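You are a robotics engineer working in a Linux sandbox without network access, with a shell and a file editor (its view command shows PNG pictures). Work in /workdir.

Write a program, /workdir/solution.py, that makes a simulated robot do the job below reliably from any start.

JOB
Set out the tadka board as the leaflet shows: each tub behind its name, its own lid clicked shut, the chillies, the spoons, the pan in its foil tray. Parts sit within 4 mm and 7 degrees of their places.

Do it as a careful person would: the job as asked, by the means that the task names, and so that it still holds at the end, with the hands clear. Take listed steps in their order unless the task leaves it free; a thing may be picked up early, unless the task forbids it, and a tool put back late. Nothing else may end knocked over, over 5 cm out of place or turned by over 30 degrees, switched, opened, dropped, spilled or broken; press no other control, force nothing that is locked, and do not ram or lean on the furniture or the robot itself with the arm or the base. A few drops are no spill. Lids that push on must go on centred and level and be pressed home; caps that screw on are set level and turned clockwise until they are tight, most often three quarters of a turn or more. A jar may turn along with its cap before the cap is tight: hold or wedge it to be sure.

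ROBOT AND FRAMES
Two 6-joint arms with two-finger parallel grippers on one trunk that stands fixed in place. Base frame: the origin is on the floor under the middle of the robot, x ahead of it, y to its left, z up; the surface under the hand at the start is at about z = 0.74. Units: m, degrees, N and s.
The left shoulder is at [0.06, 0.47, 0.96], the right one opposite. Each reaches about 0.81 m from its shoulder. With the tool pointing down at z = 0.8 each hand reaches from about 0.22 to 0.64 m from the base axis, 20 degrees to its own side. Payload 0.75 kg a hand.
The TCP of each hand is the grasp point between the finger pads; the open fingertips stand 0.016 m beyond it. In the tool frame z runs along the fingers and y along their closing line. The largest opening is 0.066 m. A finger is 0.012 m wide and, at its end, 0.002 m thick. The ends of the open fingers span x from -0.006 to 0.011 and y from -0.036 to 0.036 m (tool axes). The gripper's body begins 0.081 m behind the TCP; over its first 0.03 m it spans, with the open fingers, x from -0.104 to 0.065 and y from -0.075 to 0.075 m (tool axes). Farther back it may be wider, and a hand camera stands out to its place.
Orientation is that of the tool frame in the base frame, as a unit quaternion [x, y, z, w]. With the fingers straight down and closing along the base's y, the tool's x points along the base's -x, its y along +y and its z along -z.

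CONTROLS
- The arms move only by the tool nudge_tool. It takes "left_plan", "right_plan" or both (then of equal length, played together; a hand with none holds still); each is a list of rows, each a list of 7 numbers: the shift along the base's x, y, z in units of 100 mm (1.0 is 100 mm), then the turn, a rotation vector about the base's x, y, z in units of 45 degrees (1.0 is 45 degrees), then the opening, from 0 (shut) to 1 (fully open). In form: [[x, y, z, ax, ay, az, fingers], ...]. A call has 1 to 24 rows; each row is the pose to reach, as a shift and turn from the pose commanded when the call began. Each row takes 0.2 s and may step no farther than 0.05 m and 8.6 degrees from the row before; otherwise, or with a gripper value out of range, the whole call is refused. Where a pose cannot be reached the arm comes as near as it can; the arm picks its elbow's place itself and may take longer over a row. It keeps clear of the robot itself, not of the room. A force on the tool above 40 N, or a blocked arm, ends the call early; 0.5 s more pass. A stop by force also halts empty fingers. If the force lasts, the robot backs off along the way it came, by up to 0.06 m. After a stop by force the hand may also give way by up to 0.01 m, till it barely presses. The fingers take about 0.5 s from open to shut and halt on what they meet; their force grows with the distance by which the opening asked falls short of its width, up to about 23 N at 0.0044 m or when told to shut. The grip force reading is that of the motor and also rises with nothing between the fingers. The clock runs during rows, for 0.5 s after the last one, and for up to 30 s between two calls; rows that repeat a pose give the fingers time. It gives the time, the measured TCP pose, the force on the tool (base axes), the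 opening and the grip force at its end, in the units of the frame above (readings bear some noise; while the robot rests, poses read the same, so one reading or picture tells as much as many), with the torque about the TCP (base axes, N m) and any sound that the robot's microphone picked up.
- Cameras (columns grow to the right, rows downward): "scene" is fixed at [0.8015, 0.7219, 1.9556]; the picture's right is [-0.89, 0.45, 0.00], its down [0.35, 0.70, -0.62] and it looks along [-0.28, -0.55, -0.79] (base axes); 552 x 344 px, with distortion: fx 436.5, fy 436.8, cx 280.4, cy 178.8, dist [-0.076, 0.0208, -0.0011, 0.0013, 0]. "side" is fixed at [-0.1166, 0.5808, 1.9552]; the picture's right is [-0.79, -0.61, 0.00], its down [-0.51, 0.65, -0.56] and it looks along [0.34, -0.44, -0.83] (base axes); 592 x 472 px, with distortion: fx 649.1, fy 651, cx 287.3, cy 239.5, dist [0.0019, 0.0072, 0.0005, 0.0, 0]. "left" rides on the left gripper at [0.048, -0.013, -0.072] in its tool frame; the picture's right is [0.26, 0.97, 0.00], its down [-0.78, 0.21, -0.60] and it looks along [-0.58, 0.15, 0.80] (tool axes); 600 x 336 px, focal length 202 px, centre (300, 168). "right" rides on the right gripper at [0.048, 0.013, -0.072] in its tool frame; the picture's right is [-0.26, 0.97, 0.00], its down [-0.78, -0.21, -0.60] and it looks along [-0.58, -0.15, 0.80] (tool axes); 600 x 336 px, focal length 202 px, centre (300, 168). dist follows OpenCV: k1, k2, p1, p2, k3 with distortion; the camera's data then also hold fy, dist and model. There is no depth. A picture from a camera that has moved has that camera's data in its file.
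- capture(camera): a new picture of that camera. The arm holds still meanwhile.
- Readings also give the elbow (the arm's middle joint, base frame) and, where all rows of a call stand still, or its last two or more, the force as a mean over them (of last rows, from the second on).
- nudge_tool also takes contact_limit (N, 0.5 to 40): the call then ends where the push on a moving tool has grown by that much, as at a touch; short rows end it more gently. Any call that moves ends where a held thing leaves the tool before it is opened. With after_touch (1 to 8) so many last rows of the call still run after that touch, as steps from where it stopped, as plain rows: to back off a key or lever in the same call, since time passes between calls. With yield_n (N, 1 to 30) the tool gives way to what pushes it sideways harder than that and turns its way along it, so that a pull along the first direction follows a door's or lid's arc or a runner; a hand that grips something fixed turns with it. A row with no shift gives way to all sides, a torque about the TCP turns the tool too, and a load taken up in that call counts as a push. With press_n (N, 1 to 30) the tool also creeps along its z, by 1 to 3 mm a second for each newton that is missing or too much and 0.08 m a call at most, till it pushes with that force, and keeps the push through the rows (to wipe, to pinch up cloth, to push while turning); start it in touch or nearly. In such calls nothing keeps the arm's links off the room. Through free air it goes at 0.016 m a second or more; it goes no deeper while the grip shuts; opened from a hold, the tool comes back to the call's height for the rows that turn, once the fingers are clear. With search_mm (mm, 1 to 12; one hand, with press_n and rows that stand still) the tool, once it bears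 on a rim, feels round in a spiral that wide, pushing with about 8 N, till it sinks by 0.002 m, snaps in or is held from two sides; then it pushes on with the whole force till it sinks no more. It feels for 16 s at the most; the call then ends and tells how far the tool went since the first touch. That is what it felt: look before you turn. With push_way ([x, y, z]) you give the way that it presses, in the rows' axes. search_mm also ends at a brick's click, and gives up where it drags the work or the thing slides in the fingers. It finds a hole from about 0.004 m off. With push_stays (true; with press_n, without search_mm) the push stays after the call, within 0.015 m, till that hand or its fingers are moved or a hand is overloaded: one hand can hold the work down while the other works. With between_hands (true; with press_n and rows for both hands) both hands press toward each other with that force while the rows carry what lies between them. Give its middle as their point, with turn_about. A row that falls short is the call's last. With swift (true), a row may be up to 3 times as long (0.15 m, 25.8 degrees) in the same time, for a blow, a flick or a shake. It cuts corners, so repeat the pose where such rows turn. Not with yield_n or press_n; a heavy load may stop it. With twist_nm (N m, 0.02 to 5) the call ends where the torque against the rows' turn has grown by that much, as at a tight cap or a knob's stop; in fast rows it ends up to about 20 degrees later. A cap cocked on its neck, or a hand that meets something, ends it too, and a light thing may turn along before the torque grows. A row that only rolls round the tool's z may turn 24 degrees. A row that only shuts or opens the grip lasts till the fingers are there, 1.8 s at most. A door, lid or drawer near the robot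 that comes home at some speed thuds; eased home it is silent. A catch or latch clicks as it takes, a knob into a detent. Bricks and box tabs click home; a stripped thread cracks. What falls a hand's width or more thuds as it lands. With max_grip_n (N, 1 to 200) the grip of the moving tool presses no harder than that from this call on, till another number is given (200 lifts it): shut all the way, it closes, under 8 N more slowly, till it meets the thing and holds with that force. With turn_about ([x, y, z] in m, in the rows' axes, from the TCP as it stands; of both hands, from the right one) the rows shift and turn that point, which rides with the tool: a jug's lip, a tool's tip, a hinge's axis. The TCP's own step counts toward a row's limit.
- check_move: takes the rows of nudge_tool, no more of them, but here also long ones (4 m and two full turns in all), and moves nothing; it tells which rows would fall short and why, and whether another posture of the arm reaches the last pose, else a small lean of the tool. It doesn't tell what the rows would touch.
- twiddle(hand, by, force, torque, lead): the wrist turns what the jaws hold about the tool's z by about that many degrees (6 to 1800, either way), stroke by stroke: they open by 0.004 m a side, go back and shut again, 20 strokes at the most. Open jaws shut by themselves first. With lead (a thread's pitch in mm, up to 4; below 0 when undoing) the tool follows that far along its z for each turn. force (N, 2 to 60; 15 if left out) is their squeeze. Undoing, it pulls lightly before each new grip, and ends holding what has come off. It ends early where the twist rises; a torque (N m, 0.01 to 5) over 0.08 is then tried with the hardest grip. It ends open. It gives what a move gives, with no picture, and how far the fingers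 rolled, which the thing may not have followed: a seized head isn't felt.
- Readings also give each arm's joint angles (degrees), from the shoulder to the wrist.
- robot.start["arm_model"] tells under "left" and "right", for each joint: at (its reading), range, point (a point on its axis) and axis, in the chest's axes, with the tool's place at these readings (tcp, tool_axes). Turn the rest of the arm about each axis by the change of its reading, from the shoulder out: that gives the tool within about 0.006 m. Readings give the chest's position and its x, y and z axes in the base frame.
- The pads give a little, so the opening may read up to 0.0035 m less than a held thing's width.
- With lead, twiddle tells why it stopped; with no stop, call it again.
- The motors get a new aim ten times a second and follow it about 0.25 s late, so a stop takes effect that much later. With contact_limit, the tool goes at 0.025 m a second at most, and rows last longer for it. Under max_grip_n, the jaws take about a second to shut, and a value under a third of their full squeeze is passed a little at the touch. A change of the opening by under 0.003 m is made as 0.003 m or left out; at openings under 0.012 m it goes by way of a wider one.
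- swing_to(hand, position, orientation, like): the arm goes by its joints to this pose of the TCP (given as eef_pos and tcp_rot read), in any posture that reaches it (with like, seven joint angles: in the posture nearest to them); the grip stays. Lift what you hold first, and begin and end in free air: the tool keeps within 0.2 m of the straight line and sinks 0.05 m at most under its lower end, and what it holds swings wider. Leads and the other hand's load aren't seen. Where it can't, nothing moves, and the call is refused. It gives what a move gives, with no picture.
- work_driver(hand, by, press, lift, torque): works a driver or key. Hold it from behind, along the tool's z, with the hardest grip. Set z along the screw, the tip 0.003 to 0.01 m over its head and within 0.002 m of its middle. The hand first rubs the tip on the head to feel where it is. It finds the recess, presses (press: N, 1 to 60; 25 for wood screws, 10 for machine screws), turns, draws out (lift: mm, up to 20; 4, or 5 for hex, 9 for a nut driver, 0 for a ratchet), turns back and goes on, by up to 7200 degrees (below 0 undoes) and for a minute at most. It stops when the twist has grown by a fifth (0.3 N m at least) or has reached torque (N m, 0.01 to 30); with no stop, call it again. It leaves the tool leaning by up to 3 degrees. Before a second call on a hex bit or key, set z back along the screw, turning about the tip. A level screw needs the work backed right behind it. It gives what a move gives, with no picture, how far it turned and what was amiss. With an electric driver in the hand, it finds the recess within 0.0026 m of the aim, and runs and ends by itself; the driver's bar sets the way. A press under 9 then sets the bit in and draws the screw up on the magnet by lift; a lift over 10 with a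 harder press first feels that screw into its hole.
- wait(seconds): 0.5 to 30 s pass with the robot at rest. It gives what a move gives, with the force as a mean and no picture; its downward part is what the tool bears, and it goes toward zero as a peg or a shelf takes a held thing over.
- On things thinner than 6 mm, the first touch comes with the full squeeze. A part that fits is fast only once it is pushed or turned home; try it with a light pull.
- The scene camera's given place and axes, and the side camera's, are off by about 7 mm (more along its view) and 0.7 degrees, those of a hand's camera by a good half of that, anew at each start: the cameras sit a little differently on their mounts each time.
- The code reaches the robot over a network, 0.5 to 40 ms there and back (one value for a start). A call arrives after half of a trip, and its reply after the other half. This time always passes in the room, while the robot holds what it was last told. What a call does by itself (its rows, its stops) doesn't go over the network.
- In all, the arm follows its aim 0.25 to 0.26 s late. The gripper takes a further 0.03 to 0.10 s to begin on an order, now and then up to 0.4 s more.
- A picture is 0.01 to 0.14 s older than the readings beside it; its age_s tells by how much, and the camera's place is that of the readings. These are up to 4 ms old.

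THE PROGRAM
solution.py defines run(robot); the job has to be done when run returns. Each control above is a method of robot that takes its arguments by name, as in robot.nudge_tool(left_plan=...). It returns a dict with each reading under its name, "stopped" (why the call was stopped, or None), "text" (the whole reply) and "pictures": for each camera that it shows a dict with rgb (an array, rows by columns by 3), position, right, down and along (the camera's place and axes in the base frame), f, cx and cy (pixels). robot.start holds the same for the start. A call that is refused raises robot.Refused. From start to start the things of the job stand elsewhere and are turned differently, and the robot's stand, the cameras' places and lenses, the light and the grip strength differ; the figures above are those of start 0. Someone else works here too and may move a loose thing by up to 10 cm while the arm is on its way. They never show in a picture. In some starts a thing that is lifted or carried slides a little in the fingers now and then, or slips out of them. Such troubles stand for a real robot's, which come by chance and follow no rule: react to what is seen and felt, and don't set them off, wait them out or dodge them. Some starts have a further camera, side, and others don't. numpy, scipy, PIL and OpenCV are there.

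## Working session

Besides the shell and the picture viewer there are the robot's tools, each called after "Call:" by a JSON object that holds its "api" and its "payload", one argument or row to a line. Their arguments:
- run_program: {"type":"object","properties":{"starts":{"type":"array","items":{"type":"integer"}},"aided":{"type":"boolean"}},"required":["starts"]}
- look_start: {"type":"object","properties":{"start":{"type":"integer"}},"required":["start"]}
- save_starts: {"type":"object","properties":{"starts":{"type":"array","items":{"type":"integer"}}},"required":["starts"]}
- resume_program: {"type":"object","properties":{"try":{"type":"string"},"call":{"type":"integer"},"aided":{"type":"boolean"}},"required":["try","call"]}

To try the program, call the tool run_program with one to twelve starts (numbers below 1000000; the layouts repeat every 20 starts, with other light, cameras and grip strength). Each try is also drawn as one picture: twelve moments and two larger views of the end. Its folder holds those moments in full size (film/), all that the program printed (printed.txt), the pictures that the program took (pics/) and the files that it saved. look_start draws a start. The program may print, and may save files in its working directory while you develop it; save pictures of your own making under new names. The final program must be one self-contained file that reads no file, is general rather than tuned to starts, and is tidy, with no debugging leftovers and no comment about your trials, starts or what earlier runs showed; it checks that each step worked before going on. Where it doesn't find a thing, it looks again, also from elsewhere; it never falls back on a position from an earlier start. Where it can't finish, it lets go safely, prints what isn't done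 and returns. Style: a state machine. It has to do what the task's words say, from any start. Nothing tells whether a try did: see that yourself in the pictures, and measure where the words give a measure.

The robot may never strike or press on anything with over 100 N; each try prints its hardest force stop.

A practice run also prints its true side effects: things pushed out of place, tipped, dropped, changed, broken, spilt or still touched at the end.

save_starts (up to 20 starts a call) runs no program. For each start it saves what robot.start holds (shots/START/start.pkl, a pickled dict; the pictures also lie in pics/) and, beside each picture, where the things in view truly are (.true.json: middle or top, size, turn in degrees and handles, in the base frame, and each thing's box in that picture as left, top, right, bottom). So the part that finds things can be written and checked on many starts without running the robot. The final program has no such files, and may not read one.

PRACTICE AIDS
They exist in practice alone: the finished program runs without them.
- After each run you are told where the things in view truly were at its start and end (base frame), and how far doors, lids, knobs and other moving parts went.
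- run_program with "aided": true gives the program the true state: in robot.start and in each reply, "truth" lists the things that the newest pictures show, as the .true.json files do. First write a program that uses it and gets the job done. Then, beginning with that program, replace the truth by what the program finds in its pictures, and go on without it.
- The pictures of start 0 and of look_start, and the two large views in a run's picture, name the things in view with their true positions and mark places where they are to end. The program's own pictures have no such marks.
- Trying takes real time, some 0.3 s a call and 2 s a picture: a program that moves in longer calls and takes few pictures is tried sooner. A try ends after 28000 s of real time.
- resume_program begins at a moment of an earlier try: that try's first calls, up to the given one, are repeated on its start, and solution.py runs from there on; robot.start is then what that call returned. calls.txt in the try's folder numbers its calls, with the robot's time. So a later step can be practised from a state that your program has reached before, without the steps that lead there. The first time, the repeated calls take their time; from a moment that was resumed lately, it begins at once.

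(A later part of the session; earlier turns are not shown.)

View /workdir/view/p.png

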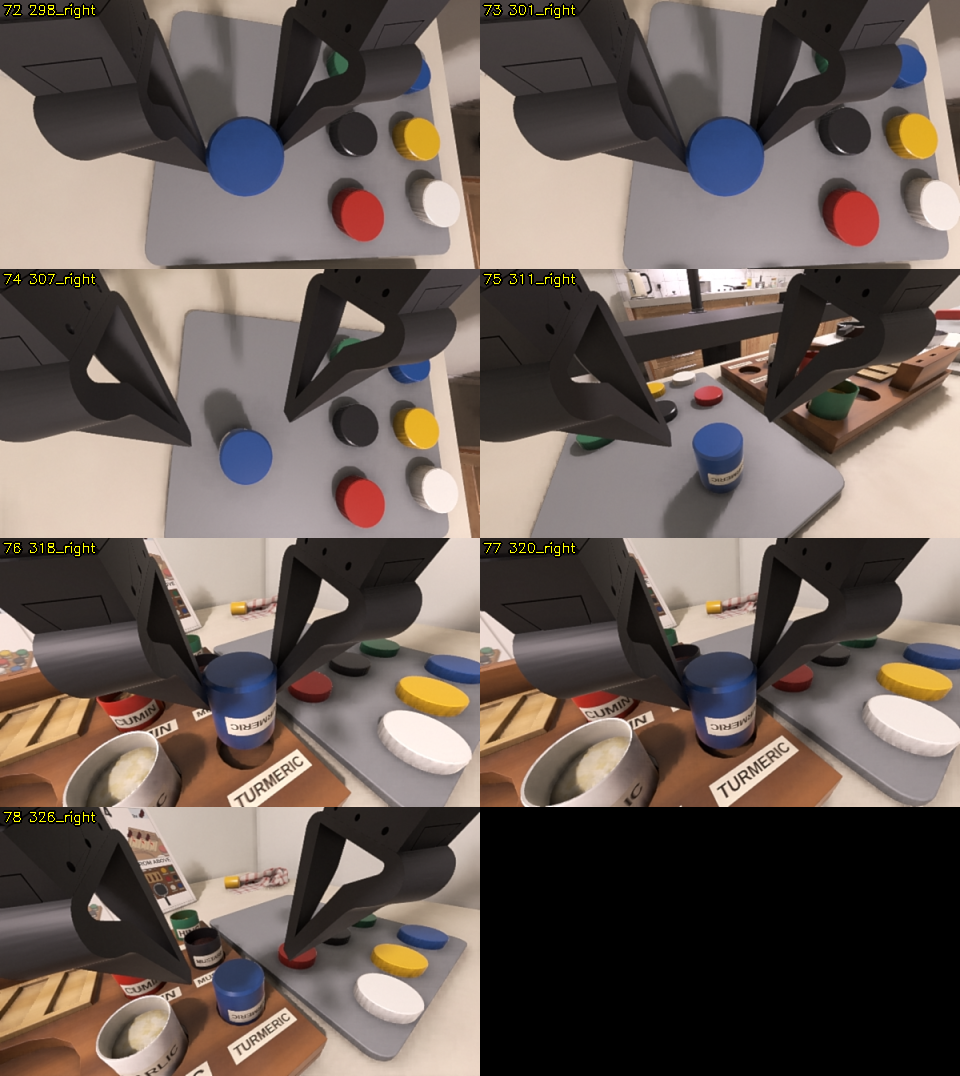

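```bash
cd /workdir/dev; python3 - <<'EOF'
from ed import sub
sub('60_','''        views = self.side_views(part) if part.large else []
        self.take_turn(arm)
        self.travel(arm, backed(part.place @ self.transfer.grasp, STANDOFF))''','''        puzzling = part.toppled or self.tries[part, State.PLAN] - self.tries[part] > 3
        views = self.side_views(part) if part.large or puzzling else []
        self.take_turn(arm)
        self.travel(arm, backed(part.place @ self.transfer.grasp, STANDOFF))''')
sub('40_','''    fit = max((fit_thing(tub, guess, views, solids, 16, spread(12 * DEG, 7 * MM)) for guess in guesses),
              key=lambda fit: fit.merit)
    if tub.mouth_score(fit.place, views_of(tub, fit.place, views, solids, 5), solids) < 0:
        fit.place = fit.place @ pose(2 * tub.middle, rot_x(math.pi))
    return fit
''','''    return max((fit_thing(tub, guess, views, solids, 16, spread(12 * DEG, 7 * MM)) for guess in guesses),
               key=lambda fit: fit.merit)
''')
sub('45_','''        if isinstance(thing, Tub):
            place = self.by_label(thing, place, views)
''','''        if isinstance(thing, Tub):
            if tilt_of(place) > TOPPLED:
                place = thing.mouth_up(place, views_of(thing, place, views, [], 5), self.blinds(thing))
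            place = self.by_label(thing, place, views)
''')
sub('26_','''        return tilt_of(self.place) > 45 * DEG

    def mouth_score(self, place, views, solids):
        """How much the views speak for the mouth being at the top: it is darker and less even than the bottom."""
        score, wall = 0.0, apply(place, self.WALL[::6, ::6].reshape(-1, 3))
''','''        return tilt_of(self.place) > TOPPLED

    def mouth_up(self, place, views, solids):
        """The place, or that with the ends changed over: the mouth is darker and less even than the bottom."""
        score = 0.0 if self.place is None else self.mouth_score
        wall = apply(place, self.WALL[::6, ::6].reshape(-1, 3))
''')
sub('26_','''                score += side * facing * (unevenness + darkness - 1.2)
        return score
''','''                score += side * facing * (unevenness + darkness - 1.2)
        self.mouth_score = abs(score)
        return place if score >= 0 else place @ pose(2 * self.middle, rot_x(math.pi))
''')
sub('26_','''    """Its label faces -y. `legible` tells whether the last look showed the label."""''','''    """Its label faces -y. `legible` tells whether the last look showed the label, and `mouth_score` how
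    surely the looks so far have shown which end of a toppled tub is its mouth."""''')
sub('26_','''        self.colour, self.paint = colour, PAINTS[colour]
''','''        self.colour, self.paint, self.mouth_score = colour, PAINTS[colour], 0.0
''')
sub('26_','''LEANS = (-30, -15, 0, 10, 20, 30, 40)
''','''LEANS = (-30, -15, 0, 10, 20, 30, 40)
TOPPLED = 45 * DEG
''')
EOF
cat t_ly3.py; cat build.py; cat ../src/30_arm.py
```

```text
from util import *
C=pickle.load(open('lycases.pkl','rb'))
for run,k,name,ns,T in C:
    j=snap(run,k); sc=j.scene; tub=[t for t in sc.tubs if t.name==name][0]; vs=[vw(run,n) for n in ns]; c=np.array(T['centre']); t0=time.time()
    Thing.__init__(tub,tub.name) if 0 else None
    tub.tools=np.array([g.tool for g in tub.grasps]); tub.liking=np.exp([-g.cost for g in tub.grasps])
    if tub.last_seen is None: continue
    sc.search(tub,vs,area_round(tub.last_seen,.15)); t1=time.time()
    if tub.place is None: print(run[-3:],name,T['tilt'],'NONE'); continue
    pl=Planner(sc,j.arms,tub); tr=pl.plan(); p=tub.place
    s=f"{run[-3:]} {name[:4]} t{T['tilt']}->{tilt_of(p)/DEG:.0f} err {norm(tub.centre-c)/MM:.0f}"
    if tub.toppled: s+=f" mouthdir {math.atan2(p[1,2],p[0,2])/DEG:.0f} sc {tub.mouth_score(p,vs,sc.blinds(tub)):.2f} free {[int((freedom(a,p@tub.tools)>0).sum()) for a in j.arms]} ease {(pl.eases(p)>0).sum(1)}"
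    if tr: tg=sc.board.place@tr.target; s+=f" | {tr.arm.hand} lean {180-tilt_of(p@tr.grasp)/DEG:.0f}->{180-tilt_of(tg@tr.grasp)/DEG:.0f} to {(tg[:3,3]/MM).round()} tilt {tilt_of(tg)/DEG:.0f}"
    print(s,f'{t1-t0:.0f}s {time.time()-t1:.0f}s')
"""build.py [experiment.py]: joins src/*.py into dev/lib.py; solution.py = lib (+ harness + experiment)"""
import sys,glob
lib=''.join(open(f).read() for f in sorted(glob.glob('/workdir/src/*.py')))
open('/workdir/dev/lib.py','w').write(lib)
if len(sys.argv)>1:
    extra='' if sys.argv[1]=='final' else '\n'+open('/workdir/dev/harness.py').read()+'\n'+'\n'.join(open(f).read() for f in sys.argv[1:])
    open('/workdir/solution.py','w').write(lib+extra)


# ----------------------------------------------------------------------------------------------
# The arms: where they truly are, and how to bring their soft joints to a pose.
# ----------------------------------------------------------------------------------------------
def kalman(covariance, jacobian, miss, noise):
    """The correction of a filter's state for one measurement, and the covariance after it."""
    gain = np.linalg.solve(jacobian @ covariance @ jacobian.T + noise, jacobian @ covariance).T
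    keep = np.eye(len(covariance)) - gain @ jacobian
    return gain @ miss, keep @ covariance @ keep.T + gain @ noise @ gain.T


def lever(offset):
    """Carries a twist over to a point that lies this offset away."""
    matrix = np.eye(6)
    matrix[3:, :3] = np.cross(np.eye(3), offset).T
    return matrix


def read_tool(hand, reply):
    return pose(reply[hand + "_eef_pos"], Rotation.from_quat(reply[hand + "_tcp_rot"]).as_matrix())


def read_camera(picture):
    axes = np.array([picture["right"], picture["down"], picture["along"]]).T
    return pose(picture["position"], Rotation.from_matrix(axes).as_matrix())


class Calibration:
    """Learns the errors of joint readings, arm bases and camera mounts, and where the board lies."""
    FIRST = {"left": 0, "right": 18}
    BOARD = slice(36, 39)

    def __init__(self, start):
        self.mounts = {hand: inverse(read_tool(hand, start)) @ read_camera(start["pictures"][hand])
                       for hand in SIDES}
        self.state = np.zeros(39)
        joints = np.array([0.9, 0.7, 0.7, 2.8, 1.0, 1.5]) * DEG
        base = np.r_[[0.3 * DEG] * 3, [1.5 * MM] * 3]
        mount = np.r_[[0.4 * DEG] * 3, 4 * MM, 4 * MM, 7 * MM]
        self.covariance = np.diag(np.r_[joints, base, mount, joints, base, mount, 1, 1, 1] ** 2)
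        self.loosen_board(0.0)

    def errors(self, hand):
        """The joint offsets, the base's twist and the mount's twist."""
        return self.state[self.FIRST[hand]:][:18].reshape(3, 6)

    @property
    def board(self):
        x, y, yaw = self.state[self.BOARD]
        return pose([x, y, BOARD_TOP], rot_z(yaw))

    def loosen_board(self, shift, place=None):
        """Keeps what was learnt so far, but allows that the board has moved by about this much."""
        if place is not None:
            self.state[self.BOARD] = place[0, 3], place[1, 3], yaw_of(place)
        self.covariance[self.BOARD, self.BOARD] += np.diag([shift, shift, shift / 0.15]) ** 2
        self.prior, self.information, self.sightings = self.state.copy(), np.linalg.inv(self.covariance), []

    def base(self, hand):
        return twisted(np.eye(4), self.errors(hand)[1], shoulder(hand))

    def tool(self, hand, q):
        return self.base(hand) @ forward(hand, q + self.errors(hand)[0])[0]

    def joints(self, hand, tool):
        return joints_for(hand, inverse(self.base(hand)) @ tool) - self.errors(hand)[0]

    def mount(self, hand):
        return twisted(self.mounts[hand], self.errors(hand)[2], self.mounts[hand][:3, 3])

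    def camera(self, hand, q):
        return self.tool(hand, q) @ self.mount(hand)

    def camera_jacobian(self, hand, q, mount_only=False):
        tool, joints = forward(hand, q + self.errors(hand)[0])
        eye = self.camera(hand, q)[:3, 3]
        jacobian = np.zeros((6, len(self.state)))
        block = jacobian[:, self.FIRST[hand]:][:, :18]
        block[:, 12:] = np.kron(np.eye(2), tool[:3, :3])
        if not mount_only:
            block[:, :6] = lever(eye - tool[:3, 3]) @ joints
            block[:, 6:12] = lever(eye - shoulder(hand))
            jacobian[:, self.BOARD] = -lever(eye - self.board[:3, 3])[:, [3, 4, 2]]
        return jacobian

    def doubt(self, hand, q):
        """The covariance of the camera's twist against the board."""
        jacobian = self.camera_jacobian(hand, q)
        return jacobian @ self.covariance @ jacobian.T

    def learn(self, view, fit, mount_only=False):
        """Takes in the board, or the hand's own fingers, as fitted in a view."""
        hand, q, carry = view.hand, view.q, lever(view.eye - fit.centre)
        noise = 2 * carry @ fit.covariance @ carry.T + spread(0.08 * DEG, 0.3 * MM)
        if not mount_only:
            miss = twist_between(self.camera(hand, q), self.board @ inverse(fit.place) @ view.camera)
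            if miss @ np.linalg.solve(self.doubt(hand, q) + noise, miss) > 60:
                self.loosen_board(norm(miss[3:]) + 0.15 * norm(miss[:3]))
        else:
            turn = np.kron(np.eye(2), self.tool(hand, q)[:3, :3])
            noise = turn @ noise @ turn.T
        self.sightings.append((hand, q, mount_only, inverse(fit.place) @ view.camera, np.linalg.inv(noise)))
        for round_ in range(3):
            normal, pull = self.information.copy(), self.information @ (self.prior - self.state)
            for hand, q, mount_only, camera, information in self.sightings:
                landmark = self.tool(hand, q) if mount_only else self.board
                miss = twist_between(self.camera(hand, q), landmark @ camera)
                trust = 1 / max(1.0, miss @ information @ miss / 20) if round_ else 1.0
                jacobian = self.camera_jacobian(hand, q, mount_only)
                normal += trust * jacobian.T @ information @ jacobian
                pull += trust * jacobian.T @ information @ miss
            self.covariance = np.linalg.inv(normal)
            self.state = self.state + self.covariance @ pull


class Servo:
    """Tracks the pose that an arm is told to hold, and how far each joint sags and trails behind it."""
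    SAG = np.array([0.0, -1.0, -0.5, 0.0, 0.25, 0.0]) * DEG
    PLAY = np.array([0.1, 0.76, 0.47, 0.15, 0.2, 0.11]) * DEG
    STILL = 0.1 * DEG
    STIFFNESS = np.array([43.0, 265.0, 227.0, 10.0, 37.0, 10.0])

    def __init__(self, hand, q):
        self.hand = hand
        self.sag, self.play = self.SAG.copy(), self.PLAY.copy()
        self.aim = forward(hand, q + self.sag)[0]
        self.covariance = np.diag(np.r_[[0.7 * DEG] * 3, [4 * MM] * 3, 0.5 * self.PLAY, 0.2 * self.PLAY] ** 2)

    def aim_for(self, q, change):
        """What to ask for so that the joints, moving by `change`, come to rest at q."""
        return forward(self.hand, q + self.sag + self.play * np.clip(change / self.STILL, -1, 1))[0]

    def bend(self, q, push):
        """How far the joints give when the tool pushes with this force."""
        return push @ forward(self.hand, q)[1][3:] / self.STIFFNESS

    def loosen(self, sag=0.0, aim=0.0):
        self.covariance += np.diag(np.r_[np.zeros(3), [aim] * 3, sag * self.PLAY, np.zeros(6)] ** 2)

    def lose_track(self, q):
        self.aim = forward(self.hand, q + self.sag)[0]
        self.loosen(aim=6 * MM)

    def learn(self, q, change, travel):
        """Takes in where the joints came to rest in free air after a last move by `change`."""
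        self.loosen(sag=0.05 + 0.7 * math.sqrt(travel))
        lag = joints_for(self.hand, self.aim) - q - self.sag
        moved = np.abs(change) > 1.5 * self.STILL
        way = np.where(moved, np.sign(change), np.sign(lag))
        taut = moved | (np.abs(lag) > self.play)
        if np.abs(lag).max() > 4 * DEG:
            self.lose_track(q)
            return
        if not taut.any():
            return
        per_twist = np.linalg.pinv(forward(self.hand, q)[1], 0.01)
        noise = per_twist @ spread(0.14 * DEG, 0.5 * MM) @ per_twist.T + np.eye(6) * (0.03 * DEG) ** 2
        jacobian = np.c_[-per_twist[:, :3] @ self.aim[:3, :3], -per_twist[:, 3:], np.eye(6), np.diag(way)]
        step, self.covariance = kalman(self.covariance, jacobian[taut], (lag - way * self.play)[taut],
                                       noise[np.ix_(taut, taut)])
        self.aim = pose(self.aim[:3, 3] + step[3:6], self.aim[:3, :3] @ from_rotvec(step[:3]))
        self.sag = self.sag + step[6:12]
        self.play = np.clip(self.play + step[12:], 0.4 * self.PLAY, 2 * self.PLAY)


def heading_of(hand, tool):
    """The tool's heading, counted so that the wrist needn't pass its stop between two headings."""
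    x, y, _ = tool[:3, 3] - shoulder(hand)
    outward = math.atan2(y, x)
    return outward + wrap(yaw_of(tool[:3, :3] @ rot_y(math.pi)) - outward)


def between(hand, first, second, share):
    """A pose on the straight way between two, with heading and lean changing evenly."""
    headings = [heading_of(hand, tool) for tool in (first, second)]
    leans = [pose(tool[:3, 3], rot_z(-heading) @ tool[:3, :3]) for tool, heading in zip((first, second), headings)]
    middle = blend(*leans, share)
    return pose(middle[:3, 3], rot_z(headings[0] + share * (headings[1] - headings[0])) @ middle[:3, :3])


def steps_along(hand, corners, stride):
    """Poses along the corners, at most a stride apart, that set out and arrive gently."""
    lengths = []
    for first, second in zip(corners, corners[1:]):
        turn = abs(heading_of(hand, second) - heading_of(hand, first))
        turn += abs(tilt_of(second) - tilt_of(first))
        twist = twist_between(first, second)
        lengths.append(max(norm(twist[3:]) / stride, max(turn, norm(twist[:3])) / min(6 * DEG, 5 * stride)))
    steps = []
    for first, second, length in zip(corners, corners[1:], lengths):
        count = math.ceil(length + 1) if length > 1 else 1
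        pace = np.minimum(1.0, 0.5 * np.minimum(np.arange(count) + 1, count - np.arange(count)))
        steps += [between(hand, first, second, share) for share in np.cumsum(pace) / pace.sum()]
    return steps


class Setback(Exception):
    """A step has not worked."""


class Slip(Setback):
    """The held thing has shifted in the fingers, or left them."""


class Arm:
    """One arm, moved in true coordinates."""

    def __init__(self, robot, hand, calibration):
        self.robot, self.hand, self.calibration = robot, hand, calibration
        self.clicked = False
        self.read(robot.start)
        self.servo = Servo(hand, self.q)
        self.opening = self.width

    def read(self, reply):
        side = -SIDES[self.hand]
        angles = np.radians(reply[self.hand + "_joint angles"])[[0, 1, 3, 4, 5, 6]] * [side, 1, 1, side, 1, side]
        tool, jacobian = forward(self.hand, angles)
        weights = np.r_[[0.7] * 3, [12.0] * 3]
        jacobian, miss = jacobian * weights[:, None], twist_between(tool, read_tool(self.hand, reply)) * weights
        self.q = angles + np.linalg.solve(jacobian.T @ jacobian + np.eye(6), jacobian.T @ miss)
        self.width, self.grip = reply[self.hand + "_gripper_width"], reply[self.hand + "_grip_force"]
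        self.reply = reply
        self.clicked |= any(sound in str(reply.get("heard")) for sound in ("snap", "click"))

    @property
    def tool(self):
        return self.calibration.tool(self.hand, self.q)

    def joints(self, tools):
        return self.calibration.joints(self.hand, np.asarray(tools))

    def can_follow(self, tools):
        joints = self.joints(tools)
        return slack(joints).min() > 0 and np.abs(np.diff(joints, axis=0)).max(initial=0) < 40 * DEG

    def aims_along(self, tools, push=NO_PUSH):
        joints = np.vstack([self.q, self.joints(tools)])
        changes = np.diff(joints, axis=0)
        for k in range(1, len(changes)):
            changes[k] += 0.7 * np.clip(changes[k - 1], -self.servo.STILL, self.servo.STILL)
        return [self.servo.aim_for(q + self.servo.bend(q, push), change)
                for q, change in zip(joints[1:], changes)], changes[-1]

    def rows(self, aims):
        share = min(1.0, self.opening / FULL_OPENING)
        twists = [twist_between(self.servo.aim, aim) for aim in aims]
        return [np.r_[twist[3:] / 0.1, twist[:3] / (45 * DEG), share].tolist() for twist in twists]

    def send(self, aims, **options):
        """Plays the aims in as many calls as they need."""
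        spaced = [self.servo.aim]
        for aim in aims:
            last, twist = spaced[-1], twist_between(spaced[-1], aim)
            count = 1 + int(max(norm(twist[:3]) / (8.4 * DEG), norm(twist[3:]) / 0.048))
            spaced += [blend(last, aim, (k + 1) / count) for k in range(count)]
        del spaced[0]
        while spaced:
            count = min(24, len(spaced))
            while norm(to_rotvec(spaced[count - 1][:3, :3] @ self.servo.aim[:3, :3].T)) > 140 * DEG:
                count -= 1
            batch, spaced = spaced[:count], spaced[count:]
            self.read(self.robot.nudge_tool(**{self.hand + "_plan": self.rows(batch)}, **options))
            self.servo.aim = batch[-1]
            self.check_reply()

    def check_reply(self):
        why = self.reply["stopped"] or "out of reach" * ("out of reach" in self.reply["text"])
        if why:
            self.servo.lose_track(self.q)
            raise (Slip if "left the tool" in why else Setback)(why)

    def move(self, *corners, stride=0.03, free=True, push=NO_PUSH):
        """Goes along straight lines through the corners. Unless `free`, the tool may touch things."""
        before, tools = self.q, steps_along(self.hand, [self.tool, *corners], stride)
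        aims, change = self.aims_along(tools, push)
        self.send(aims)
        if free:
            if len(tools) <= 2:
                change = (self.q - before) * ((self.q - before) * change > 0)
            self.servo.learn(self.q, change, np.abs(self.q - before).max())

    def settle(self, target, sideways=0.7 * MM, height=1.2 * MM, tries=4):
        """Corrects the tool till it rests at the target, and tells whether it does."""
        for left in range(tries, -1, -1):
            miss = twist_between(self.tool, target)
            if norm(miss[3:5]) < sideways and abs(miss[5]) < height and norm(miss[:3]) < 0.7 * DEG + sideways / 0.13:
                return True
            if left:
                self.move(target)
        return False

    def push_down(self, contact, force):
        """Presses straight down with about this force where the tool, at the pose `contact`, is borne."""
        q = self.joints(contact)
        bend = self.servo.bend(q, -force * UP)
        aim = self.servo.aim_for(q + bend, bend)
        self.send([blend(self.servo.aim, aim, 0.5), aim])

    def relax(self):
        """Asks for the pose that the tool has, so that it stops pushing on what it touches."""
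        self.send([self.servo.aim_for(self.q, np.zeros(6))])

    def within_reach(self, tool):
        """The pose, or one close by and no lower that is clear of the joints' stops and of the stretched arm."""
        steps = np.vstack([np.eye(6), -np.eye(6)[:5]]) * np.repeat([2 * DEG, 6 * MM], 3)
        for _ in range(10):
            if slack(self.joints(tool)) < LEAST_SLACK:
                tool = max((twisted(tool, step, tool[:3, 3]) for step in steps), key=lambda to: slack(self.joints(to)))
        return tool

    def limber_up(self):
        if slack(self.q) < LEAST_SLACK / 2:
            self.send([self.servo.aim_for(self.joints(self.within_reach(self.tool)), np.zeros(6))])

    def swing_home(self):
        """Goes back by its joints to where it stood at first."""
        home = {name: self.robot.start[f"{self.hand}_{reading}"] for name, reading in
                (("position", "eef_pos"), ("orientation", "tcp_rot"), ("like", "joint angles"))}
        self.read(self.robot.swing_to(hand=self.hand, **home))
        self.servo.lose_track(self.q)

    def set_opening(self, opening, rows=1, **options):
        self.opening = opening
        self.send([self.servo.aim] * rows, **options)

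    def nip(self, most, widest):
        """Closes on a thin wall again and again till it is just held, or proves too wide. The jaws stop up to a
        millimetre off what is asked, and squeeze with their whole force if the wall stops them much short of that."""
        wall = 4.5 * MM
        for attempt in range(36):
            opening = max(2.4 * MM, wall - (0.12 + 0.01 * attempt) * MM)
            with contextlib.suppress(Slip):
                self.set_opening((12 - attempt % 5) * MM, max_grip_n=200)
                self.set_opening(opening, rows=2)
            if self.grip > (1.4 if self.width > widest + 0.3 * MM else max(1.8, 2.8 - 0.06 * attempt)):
                break
            wall = (wall + self.width) / 2 if self.grip > 0.8 else min(wall, self.width)
        with contextlib.suppress(Slip):
            self.set_opening(opening, max_grip_n=most)

    def picture(self):
        return self.robot.capture(camera=self.hand)["pictures"][self.hand]

    def view(self, picture, q):
        """A picture that was taken at these joint angles, with the fingers left out."""
        view = View(picture, self.calibration.camera(self.hand, q), self.hand, q)
        cover_fingers(view, self.calibration.tool(self.hand, q), self.width)
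        return view

    def calibrate_mount(self, pictures):
        view, fit = fit_fingers(pictures, self.calibration.mounts[self.hand])
        view.hand, view.q = self.hand, self.q
        if fit.share > 0.6:
            self.calibration.learn(view, fit, mount_only=True)


def move_together(arms, paths):
    """Takes both tools along their paths in step."""
    aims = [arm.aims_along(path)[0] for arm, path in zip(arms, paths)]
    for first in range(0, len(aims[0]), 24):
        batches = [some[first:first + 24] for some in aims]
        reply = arms[0].robot.nudge_tool(**{arm.hand + "_plan": arm.rows(batch) for arm, batch in zip(arms, batches)})
        for arm, batch in zip(arms, batches):
            arm.read(reply)
            arm.servo.aim = batch[-1]
        if reply["stopped"]:
            for arm in arms:
                arm.servo.lose_track(arm.q)
            return
```

```bash
cd /workdir/dev; python3 build.py final; sed -i 's/tub.mouth_score(p,vs,sc.blinds(tub))/tub.mouth_score/' t_ly3.py; timeout 200 python3 t_ly3.py 2>&1 | tail -15; cd ..; awk 'length>120' solution.py; wc -l solution.py; python3 -m pyflakes solution.py 2>&1 | head
```

```text
182 garl t90->89 err 3 mouthdir 60 sc 0.04 free [0, 16] ease [0 1] | right lean 1->1 to [ 517. -208.  770.] tilt 89 4s 6s
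182 must t90->94 err 6 mouthdir -168 sc 0.19 free [0, 45] ease [0 0] 4s 8s
183 cumi t37->30 err 4 | right lean 25->10 to [427. -39. 752.] tilt 0 4s 0s
183 turm t83->83 err 3 mouthdir -108 sc 0.58 free [0, 70] ease [0 0] 3s 12s
185 hing t0->0 err 11 | right lean 30->30 to [507. -78. 752.] tilt 0 0s 0s
185 must t0->0 err 10 | right lean 20->20 to [428. -81. 752.] tilt 0 4s 0s
187 must t30->28 err 3 | right lean 25->20 to [450. -83. 752.] tilt 0 2s 0s
187 turm t65->68 err 2 mouthdir -86 sc 0.35 free [0, 122] ease [0 9] | right lean 23->48 to [ 521. -309.  748.] tilt 0 3s 18s
188 hing t72->74 err 6 mouthdir -98 sc 0.30 free [0, 87] ease [ 0 21] | right lean 39->40 to [ 494. -122.  752.] tilt 0 2s 3s
189 garl t23->23 err 3 | right lean 31->20 to [349. -50. 752.] tilt 0 5s 1s
189 turm t0->0 err 3 | right lean 30->30 to [ 352. -122.  752.] tilt 0 1s 1s
191 cumi t89->88 err 4 mouthdir 12 sc 0.81 free [0, 12] ease [0 0] 4s 7s
191 must t90->92 err 2 mouthdir -128 sc 0.08 free [0, 52] ease [ 0 11] | right lean 5->5 to [ 558. -374.  771.] tilt 92 4s 7s
193 must t37->34 err 6 | right lean 52->20 to [411. -98. 752.] tilt 0 5s 1s
193 garl t0->0 err 5 | right lean 30->30 to [334. -23. 752.] tilt 0 0s 1s
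2613 solution.py
python3.13: No module named pyflakes
```

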